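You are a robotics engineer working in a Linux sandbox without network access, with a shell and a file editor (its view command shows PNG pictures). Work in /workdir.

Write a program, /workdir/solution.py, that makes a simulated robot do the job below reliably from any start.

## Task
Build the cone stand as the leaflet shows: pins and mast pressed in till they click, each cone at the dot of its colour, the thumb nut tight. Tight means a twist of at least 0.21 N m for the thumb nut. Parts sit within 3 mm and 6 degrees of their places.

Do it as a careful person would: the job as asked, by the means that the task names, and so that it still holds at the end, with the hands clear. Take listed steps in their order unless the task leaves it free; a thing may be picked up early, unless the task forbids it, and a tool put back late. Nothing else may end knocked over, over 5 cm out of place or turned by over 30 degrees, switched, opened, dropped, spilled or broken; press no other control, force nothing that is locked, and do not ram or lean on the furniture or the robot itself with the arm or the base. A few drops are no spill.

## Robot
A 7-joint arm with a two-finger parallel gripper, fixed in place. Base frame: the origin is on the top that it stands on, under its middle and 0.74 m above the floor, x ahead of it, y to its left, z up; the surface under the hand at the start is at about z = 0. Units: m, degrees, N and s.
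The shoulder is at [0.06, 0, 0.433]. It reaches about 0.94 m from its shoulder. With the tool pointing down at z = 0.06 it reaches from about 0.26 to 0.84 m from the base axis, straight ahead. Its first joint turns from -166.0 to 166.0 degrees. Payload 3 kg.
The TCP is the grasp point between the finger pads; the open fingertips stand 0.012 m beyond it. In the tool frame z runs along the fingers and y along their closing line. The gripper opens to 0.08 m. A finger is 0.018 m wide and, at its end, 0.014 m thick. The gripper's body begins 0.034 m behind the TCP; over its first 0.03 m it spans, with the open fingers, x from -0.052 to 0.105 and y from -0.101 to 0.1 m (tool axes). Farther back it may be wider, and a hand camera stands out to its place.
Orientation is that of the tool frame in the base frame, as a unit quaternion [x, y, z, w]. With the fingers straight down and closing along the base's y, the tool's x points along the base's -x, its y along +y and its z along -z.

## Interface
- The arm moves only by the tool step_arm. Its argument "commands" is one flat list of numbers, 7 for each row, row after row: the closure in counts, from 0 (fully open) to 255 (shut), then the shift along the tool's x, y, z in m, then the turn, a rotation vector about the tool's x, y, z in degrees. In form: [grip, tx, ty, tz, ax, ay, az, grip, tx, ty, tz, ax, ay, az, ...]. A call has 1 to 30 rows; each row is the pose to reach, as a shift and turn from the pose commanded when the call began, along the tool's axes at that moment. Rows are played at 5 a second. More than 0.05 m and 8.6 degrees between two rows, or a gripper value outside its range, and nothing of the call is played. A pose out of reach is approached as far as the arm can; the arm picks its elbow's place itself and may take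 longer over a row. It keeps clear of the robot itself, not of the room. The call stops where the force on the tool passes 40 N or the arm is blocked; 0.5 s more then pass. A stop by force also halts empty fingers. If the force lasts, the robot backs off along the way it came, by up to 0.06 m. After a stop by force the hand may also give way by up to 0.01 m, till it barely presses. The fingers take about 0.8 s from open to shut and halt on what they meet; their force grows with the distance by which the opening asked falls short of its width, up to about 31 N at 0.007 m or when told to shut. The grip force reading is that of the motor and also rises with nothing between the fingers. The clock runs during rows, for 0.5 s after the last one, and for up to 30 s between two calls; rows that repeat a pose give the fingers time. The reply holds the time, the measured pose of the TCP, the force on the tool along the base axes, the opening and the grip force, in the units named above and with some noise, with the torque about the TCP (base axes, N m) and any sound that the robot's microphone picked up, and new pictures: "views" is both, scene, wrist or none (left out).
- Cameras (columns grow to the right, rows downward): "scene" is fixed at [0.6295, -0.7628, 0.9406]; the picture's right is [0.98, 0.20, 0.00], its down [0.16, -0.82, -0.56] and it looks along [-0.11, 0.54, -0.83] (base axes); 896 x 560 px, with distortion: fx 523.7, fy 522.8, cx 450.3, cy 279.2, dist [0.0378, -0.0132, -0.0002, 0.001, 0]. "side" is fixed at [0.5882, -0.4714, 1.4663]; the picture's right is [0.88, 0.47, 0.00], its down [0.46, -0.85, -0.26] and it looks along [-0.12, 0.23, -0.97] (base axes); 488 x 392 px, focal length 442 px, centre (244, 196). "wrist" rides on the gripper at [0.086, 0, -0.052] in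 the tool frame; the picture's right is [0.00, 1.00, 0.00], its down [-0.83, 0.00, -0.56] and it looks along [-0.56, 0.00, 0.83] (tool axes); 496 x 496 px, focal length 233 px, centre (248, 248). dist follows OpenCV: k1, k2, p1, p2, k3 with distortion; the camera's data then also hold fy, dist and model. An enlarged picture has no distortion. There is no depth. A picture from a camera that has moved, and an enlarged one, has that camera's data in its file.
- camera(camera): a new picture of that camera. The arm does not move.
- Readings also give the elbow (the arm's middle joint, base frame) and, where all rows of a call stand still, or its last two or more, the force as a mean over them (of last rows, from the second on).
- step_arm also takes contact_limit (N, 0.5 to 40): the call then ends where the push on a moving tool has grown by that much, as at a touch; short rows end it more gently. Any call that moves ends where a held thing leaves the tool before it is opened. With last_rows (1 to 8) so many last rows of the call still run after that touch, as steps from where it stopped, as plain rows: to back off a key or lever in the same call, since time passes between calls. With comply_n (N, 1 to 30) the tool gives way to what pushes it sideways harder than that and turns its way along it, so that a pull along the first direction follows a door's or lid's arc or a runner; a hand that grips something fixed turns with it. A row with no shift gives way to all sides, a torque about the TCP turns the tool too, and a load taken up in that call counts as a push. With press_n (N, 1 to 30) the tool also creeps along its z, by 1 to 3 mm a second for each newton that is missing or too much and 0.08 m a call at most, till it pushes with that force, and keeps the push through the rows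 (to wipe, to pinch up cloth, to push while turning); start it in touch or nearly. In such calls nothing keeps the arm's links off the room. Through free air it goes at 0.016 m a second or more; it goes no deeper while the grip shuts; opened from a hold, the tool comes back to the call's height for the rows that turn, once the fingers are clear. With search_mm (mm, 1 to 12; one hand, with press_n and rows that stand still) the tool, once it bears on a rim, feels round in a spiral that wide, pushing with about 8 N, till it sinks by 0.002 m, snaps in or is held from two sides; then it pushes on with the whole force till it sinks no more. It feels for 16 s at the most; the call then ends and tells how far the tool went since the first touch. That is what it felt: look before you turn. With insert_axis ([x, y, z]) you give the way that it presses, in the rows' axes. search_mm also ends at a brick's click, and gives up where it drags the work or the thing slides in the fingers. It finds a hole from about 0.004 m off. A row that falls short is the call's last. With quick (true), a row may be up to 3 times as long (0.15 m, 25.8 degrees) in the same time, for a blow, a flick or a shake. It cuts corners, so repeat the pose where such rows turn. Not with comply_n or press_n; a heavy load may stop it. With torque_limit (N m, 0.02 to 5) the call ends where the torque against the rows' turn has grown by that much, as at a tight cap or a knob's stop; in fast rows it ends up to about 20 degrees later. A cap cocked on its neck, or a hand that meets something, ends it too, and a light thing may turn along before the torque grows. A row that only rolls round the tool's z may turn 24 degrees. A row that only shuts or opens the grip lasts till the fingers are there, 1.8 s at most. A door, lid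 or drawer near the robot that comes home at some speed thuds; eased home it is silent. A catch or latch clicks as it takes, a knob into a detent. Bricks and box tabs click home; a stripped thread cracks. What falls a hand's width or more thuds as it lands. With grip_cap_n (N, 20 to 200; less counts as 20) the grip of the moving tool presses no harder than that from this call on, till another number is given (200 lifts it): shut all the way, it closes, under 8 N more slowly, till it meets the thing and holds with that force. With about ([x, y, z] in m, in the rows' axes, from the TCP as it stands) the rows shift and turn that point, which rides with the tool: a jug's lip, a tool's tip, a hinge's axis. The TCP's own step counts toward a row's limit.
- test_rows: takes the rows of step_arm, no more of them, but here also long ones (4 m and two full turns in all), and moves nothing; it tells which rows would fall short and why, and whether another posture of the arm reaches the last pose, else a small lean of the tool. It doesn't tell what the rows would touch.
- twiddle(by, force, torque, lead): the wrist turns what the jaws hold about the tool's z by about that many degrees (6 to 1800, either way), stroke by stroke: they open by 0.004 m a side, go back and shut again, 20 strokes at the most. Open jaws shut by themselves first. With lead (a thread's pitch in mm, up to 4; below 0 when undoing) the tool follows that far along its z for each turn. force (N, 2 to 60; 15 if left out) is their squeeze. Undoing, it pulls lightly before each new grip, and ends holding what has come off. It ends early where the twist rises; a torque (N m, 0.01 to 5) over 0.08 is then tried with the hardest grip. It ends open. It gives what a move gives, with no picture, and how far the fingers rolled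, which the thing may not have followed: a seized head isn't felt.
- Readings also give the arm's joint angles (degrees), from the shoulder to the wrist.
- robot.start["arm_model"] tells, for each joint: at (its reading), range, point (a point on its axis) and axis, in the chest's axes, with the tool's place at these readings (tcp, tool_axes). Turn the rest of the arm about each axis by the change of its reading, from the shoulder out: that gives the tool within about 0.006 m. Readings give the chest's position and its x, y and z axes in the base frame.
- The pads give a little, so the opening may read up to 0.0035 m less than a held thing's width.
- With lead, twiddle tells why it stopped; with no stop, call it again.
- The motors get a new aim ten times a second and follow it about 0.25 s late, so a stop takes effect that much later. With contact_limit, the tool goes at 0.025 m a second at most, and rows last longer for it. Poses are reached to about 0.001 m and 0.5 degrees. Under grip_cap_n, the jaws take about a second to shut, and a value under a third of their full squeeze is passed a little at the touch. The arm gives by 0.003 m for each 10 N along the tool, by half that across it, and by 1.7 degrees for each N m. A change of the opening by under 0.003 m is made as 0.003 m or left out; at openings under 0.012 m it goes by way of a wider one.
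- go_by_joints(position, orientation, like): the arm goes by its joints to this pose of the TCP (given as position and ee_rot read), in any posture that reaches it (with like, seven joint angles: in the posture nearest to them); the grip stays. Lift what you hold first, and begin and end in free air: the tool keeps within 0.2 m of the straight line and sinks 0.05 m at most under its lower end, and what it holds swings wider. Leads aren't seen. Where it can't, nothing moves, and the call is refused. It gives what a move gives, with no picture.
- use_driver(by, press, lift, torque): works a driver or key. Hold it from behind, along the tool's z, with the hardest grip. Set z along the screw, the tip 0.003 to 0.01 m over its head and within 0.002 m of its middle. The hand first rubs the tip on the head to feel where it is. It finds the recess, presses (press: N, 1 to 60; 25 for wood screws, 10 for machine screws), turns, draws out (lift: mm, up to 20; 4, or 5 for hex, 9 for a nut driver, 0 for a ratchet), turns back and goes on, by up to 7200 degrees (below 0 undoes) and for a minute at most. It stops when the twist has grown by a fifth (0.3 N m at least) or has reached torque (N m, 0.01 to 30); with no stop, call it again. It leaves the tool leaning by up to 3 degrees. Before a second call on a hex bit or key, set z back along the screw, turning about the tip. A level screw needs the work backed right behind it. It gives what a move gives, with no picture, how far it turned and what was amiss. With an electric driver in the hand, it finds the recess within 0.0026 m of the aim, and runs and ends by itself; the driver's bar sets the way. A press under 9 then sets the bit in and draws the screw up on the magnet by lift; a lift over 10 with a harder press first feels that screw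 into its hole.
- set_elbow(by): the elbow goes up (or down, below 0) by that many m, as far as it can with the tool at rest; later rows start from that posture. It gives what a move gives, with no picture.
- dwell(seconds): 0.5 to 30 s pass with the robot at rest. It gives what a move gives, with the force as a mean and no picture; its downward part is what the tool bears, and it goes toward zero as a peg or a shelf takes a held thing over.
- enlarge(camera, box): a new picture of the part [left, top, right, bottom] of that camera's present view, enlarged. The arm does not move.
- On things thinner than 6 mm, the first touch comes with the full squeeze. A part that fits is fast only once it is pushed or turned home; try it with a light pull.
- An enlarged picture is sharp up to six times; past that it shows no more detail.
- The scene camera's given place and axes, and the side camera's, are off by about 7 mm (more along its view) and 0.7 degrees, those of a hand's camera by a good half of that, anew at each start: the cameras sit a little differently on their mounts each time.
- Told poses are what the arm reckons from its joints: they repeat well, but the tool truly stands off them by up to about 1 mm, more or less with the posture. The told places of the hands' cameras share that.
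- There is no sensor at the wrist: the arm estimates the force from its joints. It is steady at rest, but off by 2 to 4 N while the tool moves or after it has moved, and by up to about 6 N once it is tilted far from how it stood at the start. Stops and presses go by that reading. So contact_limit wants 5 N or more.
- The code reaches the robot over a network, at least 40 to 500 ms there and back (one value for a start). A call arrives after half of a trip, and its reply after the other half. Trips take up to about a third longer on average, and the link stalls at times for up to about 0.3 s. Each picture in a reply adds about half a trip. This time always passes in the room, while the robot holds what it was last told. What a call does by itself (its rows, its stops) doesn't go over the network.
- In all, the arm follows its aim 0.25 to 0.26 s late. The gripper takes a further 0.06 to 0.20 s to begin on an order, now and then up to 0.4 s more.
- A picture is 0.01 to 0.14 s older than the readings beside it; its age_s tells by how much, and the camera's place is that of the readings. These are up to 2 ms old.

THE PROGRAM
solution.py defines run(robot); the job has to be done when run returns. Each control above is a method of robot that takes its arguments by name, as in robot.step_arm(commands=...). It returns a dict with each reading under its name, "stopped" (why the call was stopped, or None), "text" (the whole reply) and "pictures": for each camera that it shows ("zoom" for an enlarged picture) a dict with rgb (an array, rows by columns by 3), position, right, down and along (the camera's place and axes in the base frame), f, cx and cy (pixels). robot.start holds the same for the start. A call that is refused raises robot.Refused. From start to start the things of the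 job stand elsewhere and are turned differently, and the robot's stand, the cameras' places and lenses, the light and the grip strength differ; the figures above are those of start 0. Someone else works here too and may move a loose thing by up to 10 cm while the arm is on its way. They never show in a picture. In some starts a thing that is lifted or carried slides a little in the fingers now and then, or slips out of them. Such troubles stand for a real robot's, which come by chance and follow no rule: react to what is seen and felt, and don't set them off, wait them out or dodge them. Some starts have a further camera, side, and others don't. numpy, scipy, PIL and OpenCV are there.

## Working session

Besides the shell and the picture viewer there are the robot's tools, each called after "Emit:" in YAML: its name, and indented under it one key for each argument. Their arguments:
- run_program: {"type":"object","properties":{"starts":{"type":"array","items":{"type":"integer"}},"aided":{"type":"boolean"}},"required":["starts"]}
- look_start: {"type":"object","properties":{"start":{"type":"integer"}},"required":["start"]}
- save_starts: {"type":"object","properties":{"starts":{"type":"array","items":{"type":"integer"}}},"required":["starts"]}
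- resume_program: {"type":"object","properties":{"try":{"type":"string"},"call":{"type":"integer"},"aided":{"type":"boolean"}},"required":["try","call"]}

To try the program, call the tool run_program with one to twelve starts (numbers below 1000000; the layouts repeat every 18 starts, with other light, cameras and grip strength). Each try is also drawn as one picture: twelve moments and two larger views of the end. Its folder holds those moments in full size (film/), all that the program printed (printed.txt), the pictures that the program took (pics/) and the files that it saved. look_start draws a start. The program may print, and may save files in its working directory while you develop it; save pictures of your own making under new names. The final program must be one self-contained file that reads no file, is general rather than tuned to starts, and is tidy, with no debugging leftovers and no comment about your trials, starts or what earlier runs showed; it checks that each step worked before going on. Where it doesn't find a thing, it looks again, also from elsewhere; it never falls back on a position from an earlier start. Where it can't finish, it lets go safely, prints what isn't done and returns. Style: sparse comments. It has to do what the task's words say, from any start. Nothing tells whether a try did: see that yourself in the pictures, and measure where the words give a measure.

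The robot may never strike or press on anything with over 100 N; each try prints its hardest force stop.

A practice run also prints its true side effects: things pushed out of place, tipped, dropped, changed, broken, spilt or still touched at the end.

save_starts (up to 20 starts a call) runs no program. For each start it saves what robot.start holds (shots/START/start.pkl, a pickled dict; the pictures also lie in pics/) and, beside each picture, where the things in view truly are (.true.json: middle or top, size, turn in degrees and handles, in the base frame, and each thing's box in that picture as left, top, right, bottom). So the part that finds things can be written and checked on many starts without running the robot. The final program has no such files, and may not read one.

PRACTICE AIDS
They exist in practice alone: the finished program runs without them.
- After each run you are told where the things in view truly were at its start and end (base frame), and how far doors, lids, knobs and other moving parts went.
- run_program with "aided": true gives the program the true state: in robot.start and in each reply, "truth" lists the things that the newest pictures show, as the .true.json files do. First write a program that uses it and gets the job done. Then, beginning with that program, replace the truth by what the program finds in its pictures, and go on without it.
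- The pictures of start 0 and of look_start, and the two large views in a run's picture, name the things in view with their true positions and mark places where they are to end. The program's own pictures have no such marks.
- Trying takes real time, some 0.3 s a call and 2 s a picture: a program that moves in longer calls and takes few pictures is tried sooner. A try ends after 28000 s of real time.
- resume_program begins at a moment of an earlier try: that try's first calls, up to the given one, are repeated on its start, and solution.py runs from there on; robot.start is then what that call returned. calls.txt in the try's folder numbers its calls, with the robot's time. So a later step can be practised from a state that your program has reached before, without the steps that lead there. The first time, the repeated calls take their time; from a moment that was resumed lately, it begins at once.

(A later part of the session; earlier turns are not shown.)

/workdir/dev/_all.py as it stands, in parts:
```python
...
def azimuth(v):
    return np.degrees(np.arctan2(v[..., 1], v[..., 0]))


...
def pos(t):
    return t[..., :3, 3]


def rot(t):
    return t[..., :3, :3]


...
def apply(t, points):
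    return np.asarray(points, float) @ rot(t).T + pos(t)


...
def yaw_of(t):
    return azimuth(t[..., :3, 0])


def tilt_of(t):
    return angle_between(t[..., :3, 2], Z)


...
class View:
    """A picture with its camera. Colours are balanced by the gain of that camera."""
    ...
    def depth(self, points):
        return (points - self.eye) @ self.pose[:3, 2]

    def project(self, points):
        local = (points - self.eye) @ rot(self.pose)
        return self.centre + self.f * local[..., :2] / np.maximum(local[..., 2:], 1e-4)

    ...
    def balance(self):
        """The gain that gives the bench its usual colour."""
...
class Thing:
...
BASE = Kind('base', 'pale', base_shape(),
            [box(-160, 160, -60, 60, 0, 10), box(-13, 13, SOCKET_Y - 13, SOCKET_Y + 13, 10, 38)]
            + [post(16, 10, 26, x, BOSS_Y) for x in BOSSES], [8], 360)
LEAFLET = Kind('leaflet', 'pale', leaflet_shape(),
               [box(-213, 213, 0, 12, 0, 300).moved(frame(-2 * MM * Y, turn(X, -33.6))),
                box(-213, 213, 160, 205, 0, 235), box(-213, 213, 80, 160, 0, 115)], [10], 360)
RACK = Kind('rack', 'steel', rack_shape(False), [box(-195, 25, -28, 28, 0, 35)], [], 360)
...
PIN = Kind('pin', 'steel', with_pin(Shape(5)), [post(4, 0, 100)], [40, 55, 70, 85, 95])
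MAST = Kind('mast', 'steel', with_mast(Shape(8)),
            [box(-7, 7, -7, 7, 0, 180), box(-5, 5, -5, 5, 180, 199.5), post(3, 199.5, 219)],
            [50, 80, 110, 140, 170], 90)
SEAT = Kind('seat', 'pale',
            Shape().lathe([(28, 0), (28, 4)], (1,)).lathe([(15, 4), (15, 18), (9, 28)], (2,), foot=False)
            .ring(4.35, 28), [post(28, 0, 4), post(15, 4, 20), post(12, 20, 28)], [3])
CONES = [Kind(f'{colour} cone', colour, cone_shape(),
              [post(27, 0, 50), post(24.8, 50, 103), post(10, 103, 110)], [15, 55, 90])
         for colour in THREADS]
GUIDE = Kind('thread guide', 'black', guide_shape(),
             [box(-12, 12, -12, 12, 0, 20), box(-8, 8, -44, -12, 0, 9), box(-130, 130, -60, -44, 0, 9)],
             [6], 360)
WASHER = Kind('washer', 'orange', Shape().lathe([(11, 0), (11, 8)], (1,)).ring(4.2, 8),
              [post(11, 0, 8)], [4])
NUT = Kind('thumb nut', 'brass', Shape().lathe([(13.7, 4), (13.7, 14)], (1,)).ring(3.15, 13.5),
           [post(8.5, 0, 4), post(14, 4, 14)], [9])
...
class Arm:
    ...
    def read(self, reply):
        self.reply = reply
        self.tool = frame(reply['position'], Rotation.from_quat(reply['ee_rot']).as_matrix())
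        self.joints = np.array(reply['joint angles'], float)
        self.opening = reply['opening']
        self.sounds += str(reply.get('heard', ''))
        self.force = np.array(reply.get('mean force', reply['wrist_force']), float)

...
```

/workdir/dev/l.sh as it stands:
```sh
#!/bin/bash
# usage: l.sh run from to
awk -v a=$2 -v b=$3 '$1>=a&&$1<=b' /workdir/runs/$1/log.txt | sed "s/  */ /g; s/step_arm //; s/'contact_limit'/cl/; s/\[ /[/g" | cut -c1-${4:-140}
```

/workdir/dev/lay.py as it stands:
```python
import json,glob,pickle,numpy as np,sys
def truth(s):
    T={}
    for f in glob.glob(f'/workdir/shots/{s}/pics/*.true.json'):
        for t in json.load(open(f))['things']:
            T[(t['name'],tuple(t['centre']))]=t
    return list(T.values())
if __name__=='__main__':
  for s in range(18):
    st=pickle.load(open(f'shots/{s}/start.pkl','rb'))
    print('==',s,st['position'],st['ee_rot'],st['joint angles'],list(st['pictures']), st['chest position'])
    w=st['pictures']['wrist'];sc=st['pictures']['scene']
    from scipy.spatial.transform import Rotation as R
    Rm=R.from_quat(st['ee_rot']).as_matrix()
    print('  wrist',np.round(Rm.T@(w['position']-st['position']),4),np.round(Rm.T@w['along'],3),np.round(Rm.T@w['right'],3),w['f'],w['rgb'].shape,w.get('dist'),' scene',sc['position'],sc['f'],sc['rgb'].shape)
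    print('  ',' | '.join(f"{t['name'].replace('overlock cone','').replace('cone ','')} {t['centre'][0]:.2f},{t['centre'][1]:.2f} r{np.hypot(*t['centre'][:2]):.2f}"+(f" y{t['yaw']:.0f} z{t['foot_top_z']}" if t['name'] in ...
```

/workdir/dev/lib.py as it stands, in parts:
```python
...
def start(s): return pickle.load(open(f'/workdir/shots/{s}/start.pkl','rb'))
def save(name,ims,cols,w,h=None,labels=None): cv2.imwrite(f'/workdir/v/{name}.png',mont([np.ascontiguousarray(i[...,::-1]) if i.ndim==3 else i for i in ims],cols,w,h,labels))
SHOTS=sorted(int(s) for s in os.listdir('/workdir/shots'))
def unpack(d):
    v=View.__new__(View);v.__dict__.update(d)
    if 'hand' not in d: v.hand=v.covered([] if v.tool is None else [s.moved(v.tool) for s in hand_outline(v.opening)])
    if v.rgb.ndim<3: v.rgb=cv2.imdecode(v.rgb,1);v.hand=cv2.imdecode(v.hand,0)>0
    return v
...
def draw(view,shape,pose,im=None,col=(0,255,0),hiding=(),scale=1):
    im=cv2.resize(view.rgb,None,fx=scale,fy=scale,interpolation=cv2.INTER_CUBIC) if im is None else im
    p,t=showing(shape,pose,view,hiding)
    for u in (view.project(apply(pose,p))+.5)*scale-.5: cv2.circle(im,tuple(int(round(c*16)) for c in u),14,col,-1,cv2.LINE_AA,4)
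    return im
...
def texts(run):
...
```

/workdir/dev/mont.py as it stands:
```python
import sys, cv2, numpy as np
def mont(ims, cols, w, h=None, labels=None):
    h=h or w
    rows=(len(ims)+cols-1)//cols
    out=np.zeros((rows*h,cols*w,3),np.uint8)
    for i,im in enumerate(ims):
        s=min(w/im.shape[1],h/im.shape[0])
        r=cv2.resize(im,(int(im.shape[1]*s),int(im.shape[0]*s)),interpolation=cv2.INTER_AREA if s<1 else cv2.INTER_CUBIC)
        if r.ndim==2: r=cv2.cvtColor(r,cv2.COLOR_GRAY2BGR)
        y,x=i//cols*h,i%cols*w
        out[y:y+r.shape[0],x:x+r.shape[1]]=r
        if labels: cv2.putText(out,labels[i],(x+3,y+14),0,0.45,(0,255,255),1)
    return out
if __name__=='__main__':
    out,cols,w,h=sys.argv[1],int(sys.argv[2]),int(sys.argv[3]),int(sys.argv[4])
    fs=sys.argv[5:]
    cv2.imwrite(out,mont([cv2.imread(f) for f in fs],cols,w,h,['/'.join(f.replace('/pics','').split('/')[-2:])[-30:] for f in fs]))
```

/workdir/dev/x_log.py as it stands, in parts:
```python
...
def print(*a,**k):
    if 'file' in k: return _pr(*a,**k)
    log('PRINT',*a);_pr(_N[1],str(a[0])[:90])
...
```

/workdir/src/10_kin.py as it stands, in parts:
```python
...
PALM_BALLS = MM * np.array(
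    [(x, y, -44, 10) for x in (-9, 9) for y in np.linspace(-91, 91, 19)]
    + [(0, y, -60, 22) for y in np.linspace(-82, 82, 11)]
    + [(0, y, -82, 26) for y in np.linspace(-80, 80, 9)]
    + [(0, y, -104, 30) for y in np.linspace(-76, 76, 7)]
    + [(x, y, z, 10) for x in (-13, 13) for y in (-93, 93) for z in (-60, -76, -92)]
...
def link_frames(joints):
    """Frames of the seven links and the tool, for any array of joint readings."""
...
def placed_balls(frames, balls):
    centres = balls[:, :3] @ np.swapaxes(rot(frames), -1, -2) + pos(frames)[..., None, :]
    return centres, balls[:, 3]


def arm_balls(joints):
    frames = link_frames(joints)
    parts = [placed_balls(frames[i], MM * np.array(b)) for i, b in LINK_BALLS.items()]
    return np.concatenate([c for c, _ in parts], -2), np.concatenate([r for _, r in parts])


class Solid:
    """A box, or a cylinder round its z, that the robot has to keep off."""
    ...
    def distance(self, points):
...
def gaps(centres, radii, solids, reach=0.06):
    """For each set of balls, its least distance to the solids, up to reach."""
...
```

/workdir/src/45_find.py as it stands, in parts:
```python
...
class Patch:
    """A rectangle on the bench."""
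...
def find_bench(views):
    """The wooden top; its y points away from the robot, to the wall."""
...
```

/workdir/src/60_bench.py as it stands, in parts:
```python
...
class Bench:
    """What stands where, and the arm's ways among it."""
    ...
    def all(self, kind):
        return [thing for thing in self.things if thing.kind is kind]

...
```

Emit:
run_program:
  starts: [23,30,57,44,47,38]

```text
start 23: the program ran to its end; ended at 958 s after 512 calls; force stops 0; side effects: none; picture: runs/014_start23/film.png
truly, at the start (base frame, m): cone stand base middle [0.543, -0.156, 0.019], turned -44.0 degrees; cone seat middle [0.272, 0.01, 0.014], turned -68.0 degrees; yellow overlock cone middle [0.638, -0.504, 0.055], turned -171.0 degrees; cone seat middle [0.204, -0.145, 0.014], turned -59.0 degrees; green overlock cone middle [0.707, -0.41, 0.055], turned -110.0 degrees; cone seat middle [0.601, 0.02, 0.014], turned 117.0 degrees; red overlock cone middle [0.726, -0.563, 0.055], turned 70.0 degrees; cone seat middle [0.348, -0.049, 0.014], turned 151.0 degrees; blue overlock cone middle [0.736, -0.296, 0.055], turned -142.0 degrees; thread guide middle [0.336, -0.308, 0.01], turned 74.0 degrees; thick washer middle [0.803, -0.373, 0.004], turned -114.0 degrees; spool pin middle [0.293, 0.174, 0.055], turned -27.0 degrees; spool pin middle [0.329, 0.156, 0.055], turned -27.0 degrees; spool pin middle [0.364, 0.138, 0.055], turned -27.0 degrees; spool pin middle [0.4, 0.12, 0.055], turned -27.0 degrees; square mast middle [0.44, 0.099, 0.115], turned -27.0 degrees
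truly, at the end (base frame, m): cone stand base middle [0.543, -0.156, 0.019], turned -44.0 degrees; cone seat middle [0.45, -0.084, 0.04], turned -61.0 degrees; yellow overlock cone middle [0.45, -0.083, 0.085], turned 113.0 degrees; cone seat middle [0.506, -0.138, 0.04], turned 53.0 degrees; green overlock cone middle [0.507, -0.138, 0.085], turned -35.0 degrees; cone seat middle [0.619, -0.246, 0.04], turned 156.0 degrees; red overlock cone middle [0.562, -0.192, 0.085], turned -88.0 degrees; cone seat middle [0.562, -0.191, 0.04], turned -58.0 degrees; blue overlock cone middle [0.619, -0.246, 0.085], turned 53.0 degrees; thread guide middle [0.554, -0.145, 0.2], turned -44.0 degrees; thick washer middle [0.571, -0.127, 0.214], turned 38.0 degrees; spool pin middle [0.45, -0.084, 0.06], turned 166.0 degrees; spool pin middle [0.506, -0.138, 0.06], turned -34.0 degrees; spool pin middle [0.563, -0.192, 0.06], turned -6.0 degrees; spool pin middle [0.619, -0.246, 0.06], turned 166.0 degrees; square mast middle [0.57, -0.127, 0.12], turned 136.0 degrees

start 30: the program ran to its end; ended at 103 s after 94 calls; force stops 0; side effects: none; picture: runs/014_start30/film.png
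truly, at the start (base frame, m): cone stand base middle [0.353, -0.29, 0.019], turned -49.0 degrees; cone seat middle [0.115, -0.253, 0.014], turned 51.0 degrees; yellow overlock cone middle [0.472, -0.732, 0.055], turned 31.0 degrees; cone seat middle [0.034, -0.215, 0.014], turned -164.0 degrees; green overlock cone middle [0.223, -0.659, 0.055], turned -5.0 degrees; cone seat middle [-0.057, -0.326, 0.014], turned -164.0 degrees; red overlock cone middle [0.669, -0.585, 0.055], turned 23.0 degrees; cone seat middle [0.18, -0.127, 0.014], turned 157.0 degrees; blue overlock cone middle [0.468, -0.494, 0.055], turned 178.0 degrees; thread guide middle [0.256, -0.377, 0.01], turned -43.0 degrees; thick washer middle [0.115, -0.457, 0.004], turned -151.0 degrees; spool pin middle [0.233, 0.125, 0.055], turned -79.0 degrees; spool pin middle [0.241, 0.086, 0.055], turned -79.0 degrees; spool pin middle [0.248, 0.047, 0.055], turned -79.0 degrees; spool pin middle [0.256, 0.008, 0.055], turned -79.0 degrees; square mast middle [0.265, -0.037, 0.115], turned -79.0 degrees
truly, at the end (base frame, m): cone stand base middle [0.353, -0.29, 0.019], turned -49.0 degrees; cone seat middle [0.115, -0.253, 0.014], turned 51.0 degrees; yellow overlock cone middle [0.472, -0.732, 0.055], turned 31.0 degrees; cone seat middle [0.034, -0.215, 0.014], turned -164.0 degrees; green overlock cone middle [0.223, -0.659, 0.055], turned -5.0 degrees; cone seat middle [-0.057, -0.326, 0.014], turned -164.0 degrees; red overlock cone middle [0.669, -0.585, 0.055], turned 23.0 degrees; cone seat middle [0.18, -0.127, 0.014], turned 157.0 degrees; blue overlock cone middle [0.468, -0.494, 0.055], turned 178.0 degrees; thread guide middle [0.256, -0.377, 0.01], turned -43.0 degrees; thick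 washer middle [0.115, -0.457, 0.004], turned -151.0 degrees; spool pin middle [0.233, 0.125, 0.055], turned -79.0 degrees; spool pin middle [0.241, 0.086, 0.055], turned -79.0 degrees; spool pin middle [0.248, 0.047, 0.055], turned -79.0 degrees; spool pin middle [0.256, 0.008, 0.055], turned -79.0 degrees; square mast middle [0.265, -0.037, 0.115], turned -79.0 degrees
75 pin: the arm was stopped on its way: the arm was blocked; the commanded pose is now the me
77 pin: the arm was stopped on its way: the arm was blocked (hand on something outside); the 
79 pin: the arm was stopped on its way: the arm was blocked (hand on something outside); the 
81 pin: the arm was stopped on its way: the arm was blocked (hand on something outside); the 
83 pin: the arm was stopped on its way: the arm was blocked (hand on something outside); the 
85 pin: the arm was stopped on its way: the arm was blocked (hand on something outside); the 
87 pin: the arm was stopped on its way: the arm was blocked; the commanded pose is now the me
89 pin: the arm was stopped on its way: the arm was blocked; the commanded pose is now the me
91 pin: the arm was stopped on its way: the arm was blocked; the commanded pose is now the me
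92 Not finished: the pin could not be fitted. Still to be fitted: pin, pin, pin, pin, seat, s

start 57: the program ran to its end; ended at 697 s after 417 calls; force stops 0; side effects: none; picture: runs/014_start57/film.png
truly, at the start (base frame, m): cone stand base middle [0.24, -0.492, 0.019], turned -87.0 degrees; cone seat middle [0.217, 0.07, 0.014], turned -81.0 degrees; yellow overlock cone middle [0.059, -0.825, 0.055], turned 56.0 degrees; cone seat middle [0.01, -0.166, 0.014], turned -62.0 degrees; green overlock cone middle [-0.023, -0.557, 0.055], turned 166.0 degrees; cone seat middle [0.363, -0.275, 0.014], turned 176.0 degrees; red overlock cone middle [0.188, -0.849, 0.055], turned 105.0 degrees; cone seat middle [0.102, -0.242, 0.014], turned -177.0 degrees; blue overlock cone middle [0.124, -0.722, 0.055], turned -76.0 degrees; thread guide middle [0.016, -0.362, 0.01], turned 19.0 degrees; thick washer middle [0.252, -0.741, 0.004], turned -16.0 degrees; spool pin middle [0.2, -0.062, 0.055], turned -71.0 degrees; spool pin middle [0.212, -0.1, 0.055], turned -71.0 degrees; spool pin middle [0.225, -0.138, 0.055], turned -71.0 degrees; spool pin middle [0.238, -0.176, 0.055], turned -71.0 degrees; square mast middle [0.252, -0.219, 0.115], turned -71.0 degrees
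truly, at the end (base frame, m): cone stand base middle [0.24, -0.492, 0.019], turned -87.0 degrees; cone seat middle [0.217, 0.07, 0.014], turned -81.0 degrees; yellow overlock cone middle [0.059, -0.825, 0.055], turned 56.0 degrees; cone seat middle [0.01, -0.166, 0.014], turned -62.0 degrees; green overlock cone middle [-0.023, -0.557, 0.055], turned 166.0 degrees; cone seat middle [0.363, -0.275, 0.014], turned 176.0 degrees; red overlock cone middle [0.188, -0.849, 0.055], turned 105.0 degrees; cone seat middle [0.102, -0.242, 0.014], turned -177.0 degrees; blue overlock cone middle [0.124, -0.722, 0.055], turned -76.0 degrees; thread guide middle [0.016, -0.362, 0.01], turned 19.0 degrees; thick washer middle [0.252, -0.741, 0.004], turned -16.0 degrees; spool pin middle [0.222, -0.376, 0.06], turned 130.0 degrees; spool pin middle [0.431, -0.319, 0.004], turned 98.0 degrees; spool pin middle [0.225, -0.138, 0.055], turned -72.0 degrees; spool pin middle [0.238, -0.176, 0.055], turned -72.0 degrees; square mast middle [0.252, -0.218, 0.115], turned -72.0 degrees
125 pin: the arm was stopped on its way: the held thing left the tool; the commanded pose is n
161 pin: it is no longer where it was
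197 pin: it is no longer where it was
233 pin: it is no longer where it was
269 pin: it is no longer where it was
305 pin: it is no longer where it was
341 pin: it is no longer where it was
376 pin: it is no longer where it was
412 pin: it is no longer where it was
413 Not finished: the pin could not be fitted. Still to be fitted: pin, pin, pin, seat, seat,

start 44: the program ran to its end; ended at 920 s after 523 calls; force stops 0; side effects: none; picture: runs/014_start44/film.png
truly, at the start (base frame, m): cone stand base middle [0.496, 0.365, 0.019], turned -91.0 degrees; cone seat middle [0.259, 0.051, 0.014], turned -125.0 degrees; yellow overlock cone middle [0.902, 0.203, 0.055], turned 55.0 degrees; cone seat middle [0.343, 0.256, 0.014], turned 129.0 degrees; green overlock cone middle [0.701, 0.018, 0.055], turned 32.0 degrees; cone seat middle [0.432, 0.046, 0.014], turned 126.0 degrees; red overlock cone middle [0.736, 0.196, 0.055], turned -42.0 degrees; cone seat middle [0.221, 0.225, 0.014], turned 61.0 degrees; blue overlock cone middle [0.626, 0.301, 0.055], turned 42.0 degrees; thread guide middle [0.48, 0.146, 0.01], turned 0.0 degrees; thick washer middle [0.523, 0.02, 0.004], turned -11.0 degrees; spool pin middle [0.165, 0.459, 0.055], turned -9.0 degrees; spool pin middle [0.205, 0.453, 0.055], turned -9.0 degrees; spool pin middle [0.244, 0.447, 0.055], turned -9.0 degrees; spool pin middle [0.284, 0.441, 0.055], turned -9.0 degrees; square mast middle [0.328, 0.434, 0.115], turned -9.0 degrees
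truly, at the end (base frame, m): cone stand base middle [0.496, 0.365, 0.019], turned -91.0 degrees; cone seat middle [0.485, 0.404, 0.04], turned 168.0 degrees; yellow overlock cone middle [0.486, 0.483, 0.085], turned -111.0 degrees; cone seat middle [0.484, 0.326, 0.04], turned -127.0 degrees; green overlock cone middle [0.485, 0.405, 0.085], turned 105.0 degrees; cone seat middle [0.483, 0.249, 0.04], turned 117.0 degrees; red overlock cone middle [0.484, 0.327, 0.085], turned -88.0 degrees; cone seat middle [0.486, 0.483, 0.04], turned 51.0 degrees; blue overlock cone middle [0.483, 0.249, 0.085], turned -34.0 degrees; thread guide middle [0.512, 0.365, 0.2], turned -91.0 degrees; thick washer middle [0.537, 0.365, 0.214], turned 168.0 degrees; spool pin middle [0.485, 0.482, 0.06], turned 180.0 degrees; spool pin middle [0.485, 0.404, 0.06], turned 126.0 degrees; spool pin middle [0.484, 0.326, 0.06], turned 52.0 degrees; spool pin middle [0.483, 0.248, 0.06], turned 90.0 degrees; square mast middle [0.536, 0.365, 0.12], turned -91.0 degrees

start 47: the program ran to its end; ended at 922 s after 559 calls; force stops 0; side effects: none; picture: runs/014_start47/film.png
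truly, at the start (base frame, m): cone stand base middle [0.451, 0.219, 0.019], turned -2.0 degrees; cone seat middle [0.13, 0.486, 0.014], turned -66.0 degrees; yellow overlock cone middle [0.798, 0.151, 0.055], turned 103.0 degrees; cone seat middle [0.465, 0.0, 0.014], turned -19.0 degrees; green overlock cone middle [0.706, 0.113, 0.055], turned 17.0 degrees; cone seat middle [0.173, 0.134, 0.014], turned -8.0 degrees; red overlock cone middle [0.861, 0.264, 0.055], turned -159.0 degrees; cone seat middle [0.34, 0.502, 0.014], turned -142.0 degrees; blue overlock cone middle [0.674, 0.248, 0.055], turned -10.0 degrees; thread guide middle [0.445, 0.091, 0.01], turned 2.0 degrees; thick washer middle [0.447, 0.353, 0.004], turned 94.0 degrees; spool pin middle [0.081, 0.288, 0.055], turned -5.0 degrees; spool pin middle [0.12, 0.285, 0.055], turned -5.0 degrees; spool pin middle [0.16, 0.282, 0.055], turned -5.0 degrees; spool pin middle [0.2, 0.278, 0.055], turned -5.0 degrees; square mast middle [0.245, 0.274, 0.115], turned -5.0 degrees
truly, at the end (base frame, m): cone stand base middle [0.451, 0.219, 0.019], turned -2.0 degrees; cone seat middle [0.568, 0.204, 0.04], turned -105.0 degrees; yellow overlock cone middle [0.335, 0.211, 0.085], turned 88.0 degrees; cone seat middle [0.413, 0.208, 0.04], turned 93.0 degrees; green overlock cone middle [0.414, 0.208, 0.085], turned 60.0 degrees; cone seat middle [0.334, 0.21, 0.04], turned -95.0 degrees; red overlock cone middle [0.49, 0.206, 0.085], turned 34.0 degrees; cone seat middle [0.49, 0.206, 0.04], turned 103.0 degrees; blue overlock cone middle [0.569, 0.205, 0.085], turned 154.0 degrees; thread guide middle [0.452, 0.235, 0.2], turned -2.0 degrees; thick washer middle [0.453, 0.26, 0.214], turned -7.0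 degrees; square mast middle [0.452, 0.259, 0.12], turned -92.0 degrees; thumb nut middle [0.452, 0.259, 0.225], turned -72.0 degrees
453 washer: it is no longer where it was

start 38: the program ran to its end; ended at 1007 s after 525 calls; force stops 1, the hardest at 50 N; side effects: none; picture: runs/014_start38/film.png
truly, at the start (base frame, m): cone stand base middle [0.491, 0.487, 0.019], turned 83.0 degrees; cone seat middle [0.35, 0.214, 0.014], turned -67.0 degrees; yellow overlock cone middle [0.744, 0.039, 0.055], turned 41.0 degrees; cone seat middle [0.343, 0.072, 0.014], turned 179.0 degrees; green overlock cone middle [0.654, 0.308, 0.055], turned -57.0 degrees; cone seat middle [0.207, 0.069, 0.014], turned 107.0 degrees; red overlock cone middle [0.829, 0.244, 0.055], turned -68.0 degrees; cone seat middle [0.149, 0.36, 0.014], turned -4.0 degrees; blue overlock cone middle [0.792, 0.336, 0.055], turned -9.0 degrees; thread guide middle [0.535, 0.148, 0.01], turned 101.0 degrees; thick washer middle [0.365, 0.148, 0.004], turned -81.0 degrees; spool pin middle [0.159, 0.53, 0.055], turned -23.0 degrees; spool pin middle [0.196, 0.514, 0.055], turned -23.0 degrees; spool pin middle [0.233, 0.498, 0.055], turned -23.0 degrees; spool pin middle [0.269, 0.483, 0.055], turned -23.0 degrees; square mast middle [0.311, 0.465, 0.115], turned -23.0 degrees
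truly, at the end (base frame, m): cone stand base middle [0.491, 0.487, 0.019], turned 83.0 degrees; cone seat middle [0.507, 0.524, 0.04], turned -81.0 degrees; yellow overlock cone middle [0.49, 0.369, 0.085], turned 49.0 degrees; cone seat middle [0.498, 0.447, 0.04], turned -150.0 degrees; green overlock cone middle [0.499, 0.447, 0.085], turned 41.0 degrees; cone seat middle [0.489, 0.369, 0.04], turned 33.0 degrees; red overlock cone middle [0.507, 0.524, 0.085], turned -150.0 degrees; cone seat middle [0.516, 0.602, 0.04], turned -154.0 degrees; blue overlock cone middle [0.516, 0.602, 0.085], turned 29.0 degrees; thread guide middle [0.475, 0.489, 0.199], turned 83.0 degrees; thick washer middle [0.451, 0.492, 0.214], turned 48.0 degrees; square mast middle [0.451, 0.492, 0.12], turned 173.0 degrees; thumb nut middle [0.451, 0.492, 0.226], turned -103.0 degrees; leaflet middle [0.842, 0.531, 0.133], turned 3.0 degrees
```

```bash
cd /workdir; dev/l.sh 014_start30 55 80 200; echo; dev/l.sh 014_start57 112 165 170; echo; grep -n "40 N\|force on the tool" runs/014_start38/log.txt | cut -c1-200 | head
```

```text
 74 DOT_COLOURS [0.86 6.58 10.31 0.05 -0.14 0.19]
 74 CARRY_OUT pin sim 66 real 146 cpu 33 rss 276
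 75 go_by_joints {} [416.3 29.9 296. ] F [-1.4 0.3 0.6] op 79.9 the arm was blocked {'the wrist leant on something, up to 25 N': '', 'stops so far': 1}
 75 PRINT pin: the arm was stopped on its way: the arm was blocked; the commanded pose is now the measured one
 76 dwell {'seconds': 1} [416.2 29.9 296. ] F [-1.28 0.36 0.32] op 79.9 {'the wrist leant on something, up to 6 N': '', 'stops so far': 1}
 77 go_by_joints {} [414.9 30.8 296.4] F [-0.8 0.7 -0.1] op 79.9 the arm was blocked (hand on something outside) {'the wrist leant on something, up to 41 N': '', 'hardest press of base, trunk or arm s
 77 PRINT pin: the arm was stopped on its way: the arm was blocked (hand on something outside); the commanded pose is now the measured one
 78 dwell {'seconds': 1} [415. 30.8 296.3] F [-0.64 0.77 -0.06] op 79.9 {'the wrist leant on something, up to 9 N': '', 'hardest press of base, trunk or arm so far': '35 N', 'stops so far': 2}
 79 go_by_joints {} [411. 34.1 297.5] F [0.7 -0.5 -0.4] op 79.9 the arm was blocked (hand on something outside) {'the wrist leant on something, up to 38 N': '', 'hardest press of base, trunk or arm so
 79 PRINT pin: the arm was stopped on its way: the arm was blocked (hand on something outside); the commanded pose is now the measured one
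 80 dwell {'seconds': 1} [411. 34. 297.5] F [0.7 -0.45 -0.45] op 79.9 {'the wrist leant on something, up to 5 N': '', 'hardest press of base, trunk or arm so far': '35 N', 'stops so far': 3}

 115 fit 7 refit pin 0.81 n56 [0.7 -0.1 0. 0. 0. -0. ]
 117 fit 8 refit pin 0.81 n56 [0. 0. 0. 0. 0. -0.]
 118 {cl: 12} [212.9 -100.3 83.6] F [-1.8 1.5 1.1] op 23.8 
 121 fit 9 hand pin 0.89 n68 [0. -0. 0.4 -0.1 -0. 0.3]
 122 REFUSED go_by_joints it found no way there; nothing moved [-68. 8. 26. 141. 77. 20. -55.] [-57.4 17.7 55.7 155.9 154.4 -22.4 63.8]
 122 REFUSED go_by_joints it found no way there; nothing moved [-63. 13. 41. 149. 116. -1. 4.] [-57.4 17.7 55.7 155.9 154.4 -22.4 63.8]
 125 go_by_joints {} [444.5 -324. 251.7] F [-1.7 0.7 0.8] op 0.0 the held thing left the tool {'heard': 'thud'}
 125 PRINT pin: the arm was stopped on its way: the held thing left the tool; the commanded pose is now the measured one
 126 dwell {'seconds': 1} [445.3 -323.4 251.4] F [-2.5 -0.02 -0.14] op 0.0 
 127 SEEK pin [482.91 -316.97 182.18]
 157 TAKE pin [480.23 -312.96 4.22] lean 34 cost 3.7
 161 fit 10 refit pin 0.30 n62 [0. 0.8 -0. -0. -0. -0.3]
 161 PRINT pin: it is no longer where it was
 162 dwell {'seconds': 1} [401.3 -325.8 91.9] F [-1.05 -0.12 -0.56] op 40.0 
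 162 SEEK pin [480.23 -312.96 4.22]

162: 435     step_arm {} [451.4 492.7 202.3] F [-1.8 -3.3 -0.9] op 9.7 stopped in row 3: the force on the tool passed its limit at 50 N (the readings are from after the stop) {'heard': 'snap', 'stops 
```

View /workdir/runs/014_start30/film.png

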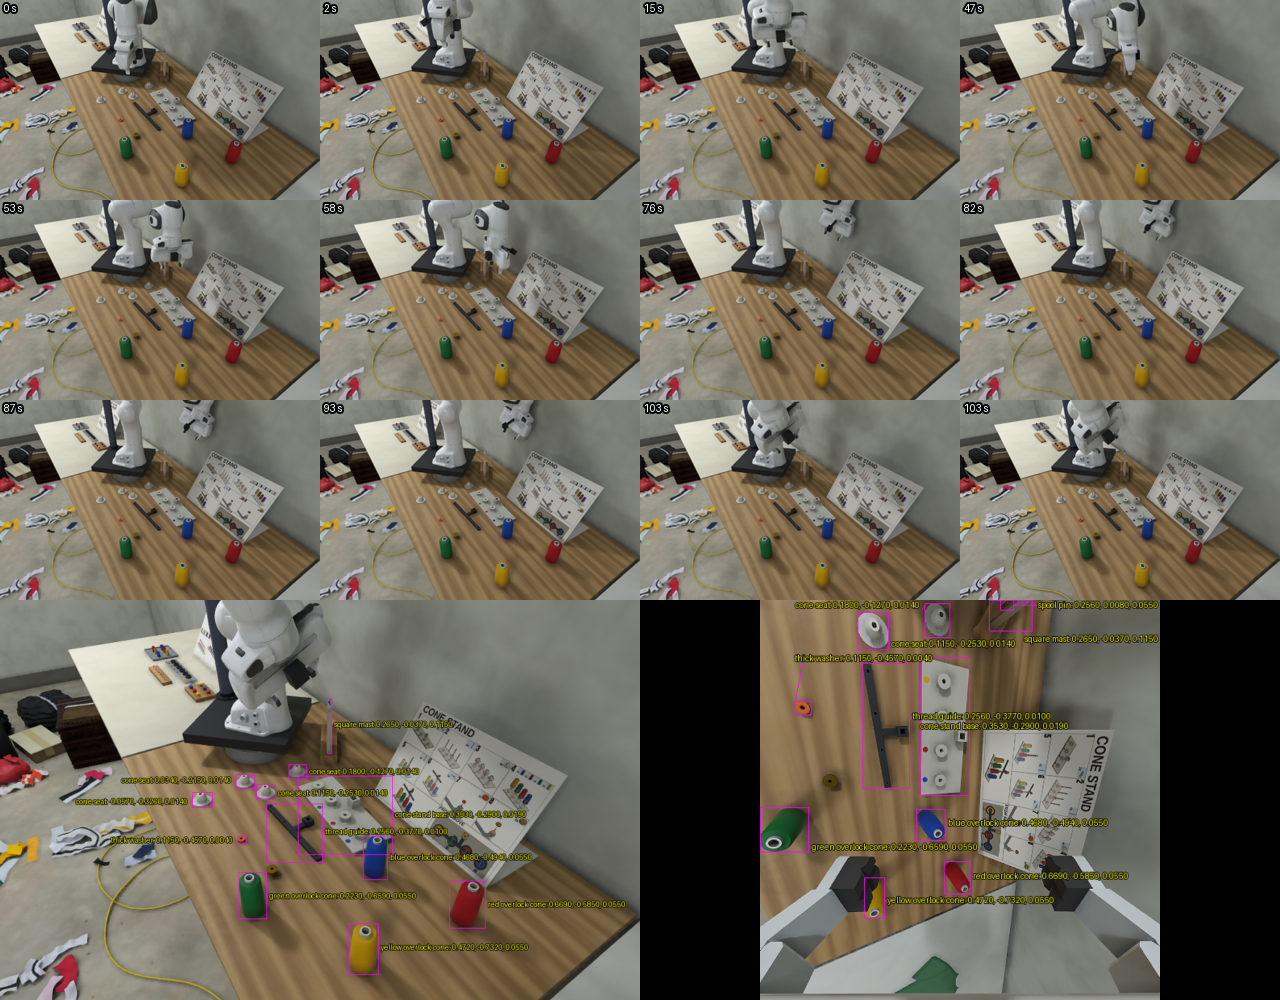

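```bash
cd /workdir && cat >> dev/lib.py <<'E'
KK={k.name:k for k in [BASE,LEAFLET,RACK,PIN,MAST,SEAT,GUIDE,WASHER,NUT]+CONES}
class _FA: opening=.05
def state(run,i=0):
    f=sorted(glob.glob(f'/workdir/runs/{run}/fits/s*.pkl'))[i] if i<20 else f'/workdir/runs/{run}/fits/s{i:04d}.pkl'
    d=pickle.load(open(f,'rb'));a=_FA();a.joints=d['joints'];a.correction=d['corr'];a.gain=d['gain'];b=Bench(a);b.patch=Patch(*d['patch']);b.fixed=[Solid(*d['wall'])];b.tag=d['tag']
    for n,p,m,l in d['things']:
        t=Thing(KK[n],p);t.mounted,t.lost=m,l;b.things.append(t)
    a.jump=lambda q:setattr(a,'joints',q);a.play=lambda *x:0;a.aim=0
    return b
def panos(run,lo=0,hi=9999,b=None):
    V=[unpack(pickle.load(open(f,'rb'))) for f in sorted(glob.glob(f'/workdir/runs/{run}/fits/p*.pkl')) if lo<=int(f[-8:-4])<=hi]
    for v in V:
        if b: v.gain=b.arm.gain;v.pose=v.told@b.arm.correction
    return V
def fitdata(run,n):
    v,k,g,p,h=pickle.load(open(f'/workdir/runs/{run}/fits/{n:03d}.pkl','rb'));return unpack(v),KK[k[0]],g,p,[Solid(*x) for x in h]
E
cat > /tmp/a.py <<'E'
exec(open('/workdir/dev/lib.py').read())
b=state('014_start30');w=b.fixed[0];T=texts('014_start30')
n=rot(w.pose)[:,1];face=pos(w.pose)-n*w.half[1];print('wall n',n,azimuth(n),'d',face@n,'patch',yaw_of(b.patch.pose),pos(b.patch.pose)@n+b.patch.half[1],b.patch.half)
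for i in (75,77,79,85,91):
    q=T[i]['joint angles'];c,r=arm_balls(q[None]);d=w.distance(c[0])-r;print(q,d.min(),d.argmin(),gaps(*placed_balls(link_frames(q[None])[7],PALM_BALLS),[w]))
L=b.all(LEAFLET)[0];print('leaflet',yaw_of(L.pose),w.distance(L.points).min())
f=pickle.load(open('dev/found_12.pkl','rb'));w2=Solid(*f[2]);n=rot(w2.pose)[:,1];print('old',azimuth(n),(pos(w2.pose)-n*w2.half[1])@n)
V=panos('014_start30',0,74,b);ims=[]
for v in V:
    im=v.rgb.copy();P=apply(w.pose,[(x,-w.half[1]-.012,-1) for x in np.linspace(-.7,.7,100)])
    for u in v.project(P[v.depth(P)>.05]): cv2.circle(im,tuple(int(c) for c in u),4,(0,255,0),-1)
    ims.append(im)
save('a',ims[:4],2,744,496)
E
python /tmp/a.py
```

```text
wall n [-0.7058 -0.7085  0.    ] -134.8906181335449 d 0.425143204100521 patch 135.90938186645508 0.4231806589134992 [0.6189 0.3942]
[  6.3 -11.7  -2.4 151.6   1.9  55.4 -68.1] 0.3701960476332123 1 [0.06]
[  6.3 -11.8  -2.2 151.6   2.   55.8 -67.2] 0.369881808096517 1 [0.06]
[  6.2 -12.2  -1.9 151.8   2.8  56.6 -64.2] 0.36868061757992493 1 [0.06]
[  6.  -12.6  -1.4 151.9   3.7  57.7 -59.2] 0.36754158583866353 1 [0.06]
[  6.  -13.4  -0.6 152.4   5.1  58.7 -53.3] 0.36505026504292953 1 [0.06]
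leaflet -45.380829291952786 0.5880863432101491
old 44.975595855712896 0.39665152894479094
```

View /workdir/v/a.png

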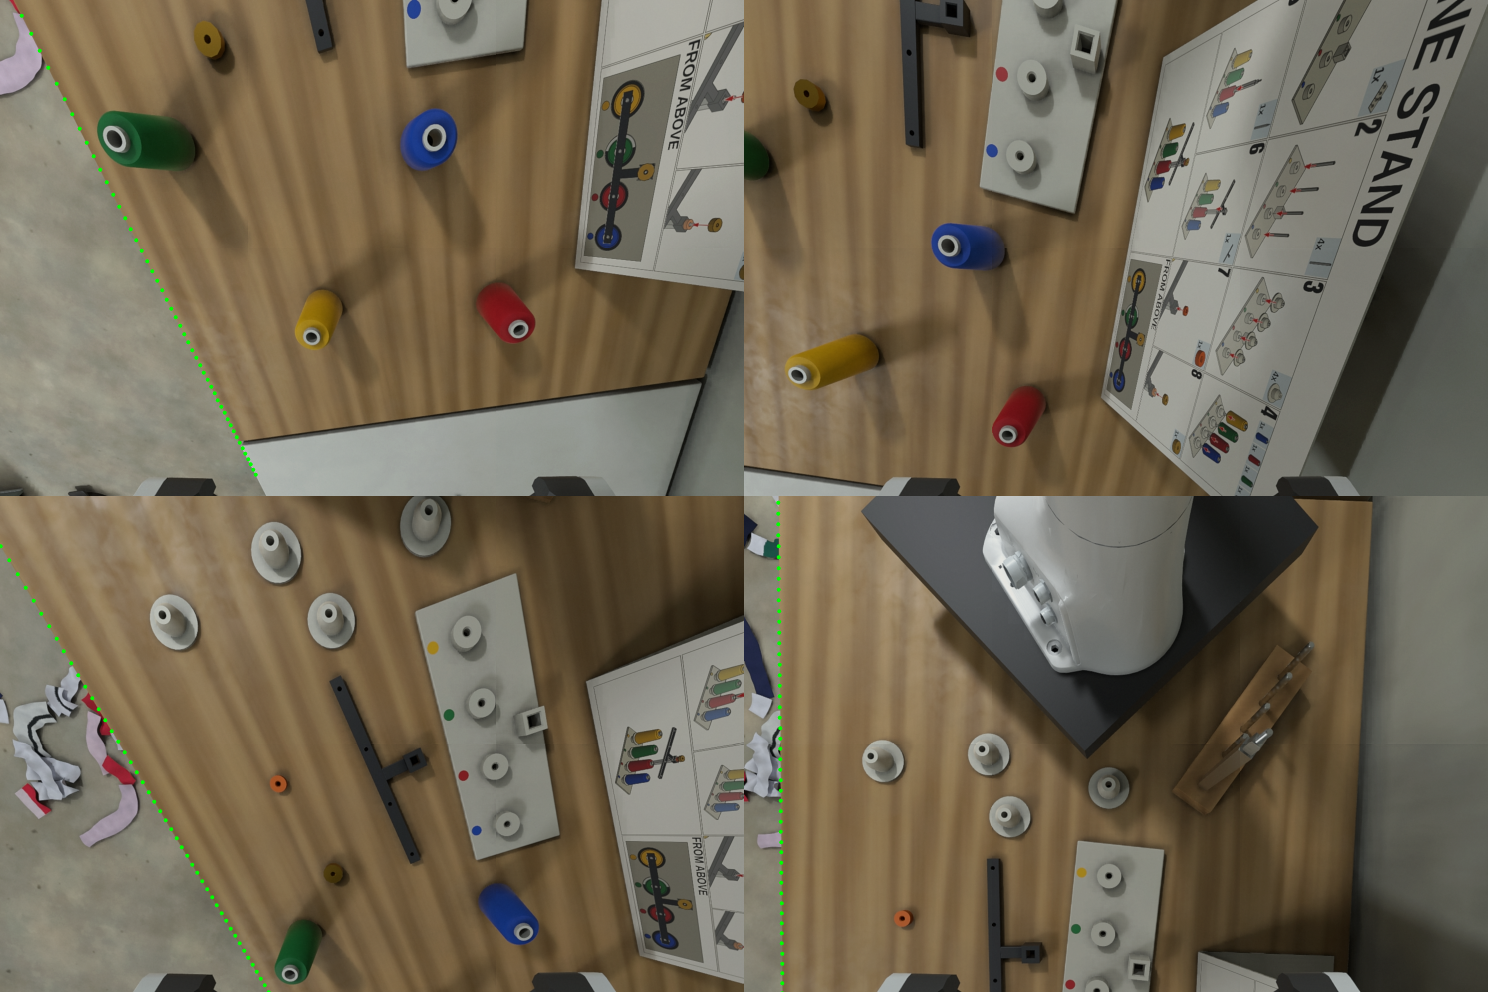

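```bash
cd /workdir && cat > /tmp/a.py <<'E'
exec(open('/workdir/dev/lib.py').read())
for s in sorted(SHOTS,key=lambda s:s%18):
    st=start(s);p=st['pictures']['scene'];v=View(p,gain=View(p).balance());P=find_bench([v])
    f=pickle.load(open(f'dev/found_{s%18}.pkl','rb'));L=dict(f[3])['leaflet'];n=rot(P.pose)[:,1]*np.sign(rot(P.pose)[:,1]@rot(L)[:,1]);m=pos(P.pose)
    w=Solid(*f[2]);nw=rot(w.pose)[:,1]
    print(s%18,s,'robot %.2f scene %.2f hand %.2f leaflet %.2f'%(-m@n,(v.eye-m)@n,(np.array(st['position'])-m)@n,(pos(L)-m)@n),P.half.round(2),'walld %.2f %.0f'%((pos(w.pose)-nw*w.half[1])@nw,nw@n))
E
python /tmp/a.py
```

```text
0 0 robot -0.19 scene -0.29 hand -0.16 leaflet 0.15 [0.62 0.39] walld 0.60 1
0 18 robot -0.19 scene -0.62 hand 0.28 leaflet 0.17 [0.64 0.4 ] walld 0.60 1
1 1 robot -0.24 scene -0.54 hand -0.20 leaflet 0.21 [0.61 0.39] walld 0.69 1
1 19 robot -0.32 scene -0.25 hand -0.33 leaflet 0.18 [0.56 0.4 ] walld 0.69 1
2 2 robot -0.25 scene -0.72 hand -0.24 leaflet 0.18 [0.63 0.4 ] walld 0.70 1
2 20 robot -0.29 scene -0.56 hand -0.24 leaflet 0.15 [0.62 0.4 ] walld 0.70 1
3 3 robot -0.17 scene -0.51 hand 0.02 leaflet 0.19 [0.63 0.4 ] walld 0.60 1
3 21 robot -0.18 scene -0.46 hand 0.22 leaflet 0.19 [0.63 0.39] walld 0.60 1
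3 39 robot -0.20 scene -0.36 hand 0.11 leaflet 0.18 [0.64 0.4 ] walld 0.60 1
4 4 robot -0.18 scene -0.27 hand 0.16 leaflet 0.18 [0.55 0.39] walld 0.60 1
5 5 robot -0.24 scene -0.44 hand 0.29 leaflet 0.15 [0.64 0.4 ] walld 0.64 1
6 6 robot -0.28 scene -0.45 hand 0.04 leaflet 0.15 [0.63 0.4 ] walld 0.70 1
7 7 robot -0.22 scene -0.49 hand -0.22 leaflet 0.19 [0.62 0.39] walld 0.64 1
8 8 robot -0.20 scene -0.54 hand 0.20 leaflet 0.20 [0.62 0.39] walld 0.65 1
9 9 robot -0.21 scene -0.14 hand -0.03 leaflet 0.16 [0.57 0.4 ] walld 0.60 1
10 10 robot -0.28 scene -0.24 hand 0.11 leaflet 0.15 [0.57 0.38] walld 0.70 1
11 11 robot -0.18 scene 0.25 hand -0.10 leaflet 0.14 [0.61 0.4 ] walld 0.60 1
12 12 robot -0.01 scene -0.24 hand -0.11 leaflet 0.17 [0.61 0.4 ] walld 0.40 1
13 13 robot -0.24 scene -0.25 hand -0.14 leaflet 0.16 [0.63 0.4 ] walld 0.65 1
13 31 robot -0.37 scene -0.06 hand -0.06 leaflet 0.25 [0.59 0.39] walld 0.65 1
13 49 robot -0.23 scene -0.41 hand 0.25 leaflet 0.16 [0.64 0.41] walld 0.65 1
13 1003 robot -0.24 scene -0.24 hand -0.00 leaflet 0.16 [0.63 0.4 ] walld 0.65 1
14 14 robot -0.25 scene -0.71 hand 0.05 leaflet 0.15 [0.65 0.41] walld 0.65 1
14 5000 robot -0.25 scene -0.34 hand -0.15 leaflet 0.15 [0.63 0.4 ] walld 0.65 1
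15 15 robot -0.30 scene -0.25 hand 0.11 leaflet 0.17 [0.57 0.39] walld 0.70 1
16 16 robot -0.22 scene -0.61 hand -0.19 leaflet 0.16 [0.63 0.4 ] walld 0.65 1
17 17 robot -0.22 scene -0.66 hand 0.18 leaflet 0.19 [0.63 0.4 ] walld 0.65 1
17 77777 robot -0.21 scene -0.51 hand 0.22 leaflet 0.19 [0.64 0.4 ] walld 0.65 1
```

```bash
cd /workdir && cat > /tmp/a.py <<'E'
exec(open('/workdir/dev/lib.py').read())
ims=[]
for n in (10,11):
    v,k,g,p,h=fitdata('014_start57',n);ims+=[v.rgb,draw(v,k.shape,p)];print(pos(g),tilt_of(g),v.f/v.depth(pos(g))/1000)
b=state('014_start57',127)
for v in panos('014_start57',127,157,b):
    c=v.project(apply(g,k.middle));ims.append(cv2.getRectSubPix(v.rgb,(250,250),tuple(map(float,c))))
save('a',ims,4,440,440)
E
python /tmp/a.py; dev/l.sh 014_start38 425 440 220
```

```text
[ 0.4802 -0.313   0.0042] 88.95835754071989 3.9110428403255186
[ 0.48   -0.3124  0.0035] 87.39954185187271 3.907206210736874
 427 fit 78 refit base 0.86 n142 [0.2 0. 0. 0. 0. -0. ]
 428 fit 79 hand mast 0.66 n129 [-0.1 -0.1 -0.2 -0. -0. -0.1]
 431 {cl: 10} [451.1 493.6 204.2] F [-0.6 0.1 6.4] op 9.7 
 432 {} [451.1 493.5 204.2] F [-0.7 0.1 8.4] op 9.7 
 433 {} [451.5 494. 204.1] F [-1. 0. 11.9] op 9.7 
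 434 {} [451.3 493.9 204. ] F [-0.8 0.1 13.7] op 9.7 
 435 {} [451.4 492.7 202.3] F [-1.8 -3.3 -0.9] op 9.7 stopped in row 3: the force on the tool passed its limit at 50 N (the readings are from after the stop) {'heard': 'snap', 'stops so far': '1, the hardest at 50 N'}
 436 {} [451.3 492.5 202.3] F [0.8 -0.3 -3.5] op 9.7 {'stops so far': '1, the hardest at 50 N'}
 437 {} [451.4 492.6 202.3] F [1.17 -0.31 -1.18] op 25.5 {'stops so far': '1, the hardest at 50 N'}
 438 {} [450.9 492.8 270.8] F [-1.2 0.8 0.7] op 25.5 {'stops so far': '1, the hardest at 50 N'}
 439 fit 80 home1 mast 0.75 n150 [0. 0.2 0.9 0. 0.2 -0.1]
 439 CARRY_OUT thread guide sim 739 real 906 cpu 104 rss 310
 440 go_by_joints {} [611.3 172.8 327.2] F [0.3 1. -0.6] op 25.5 {'stops so far': '1, the hardest at 50 N'}
```

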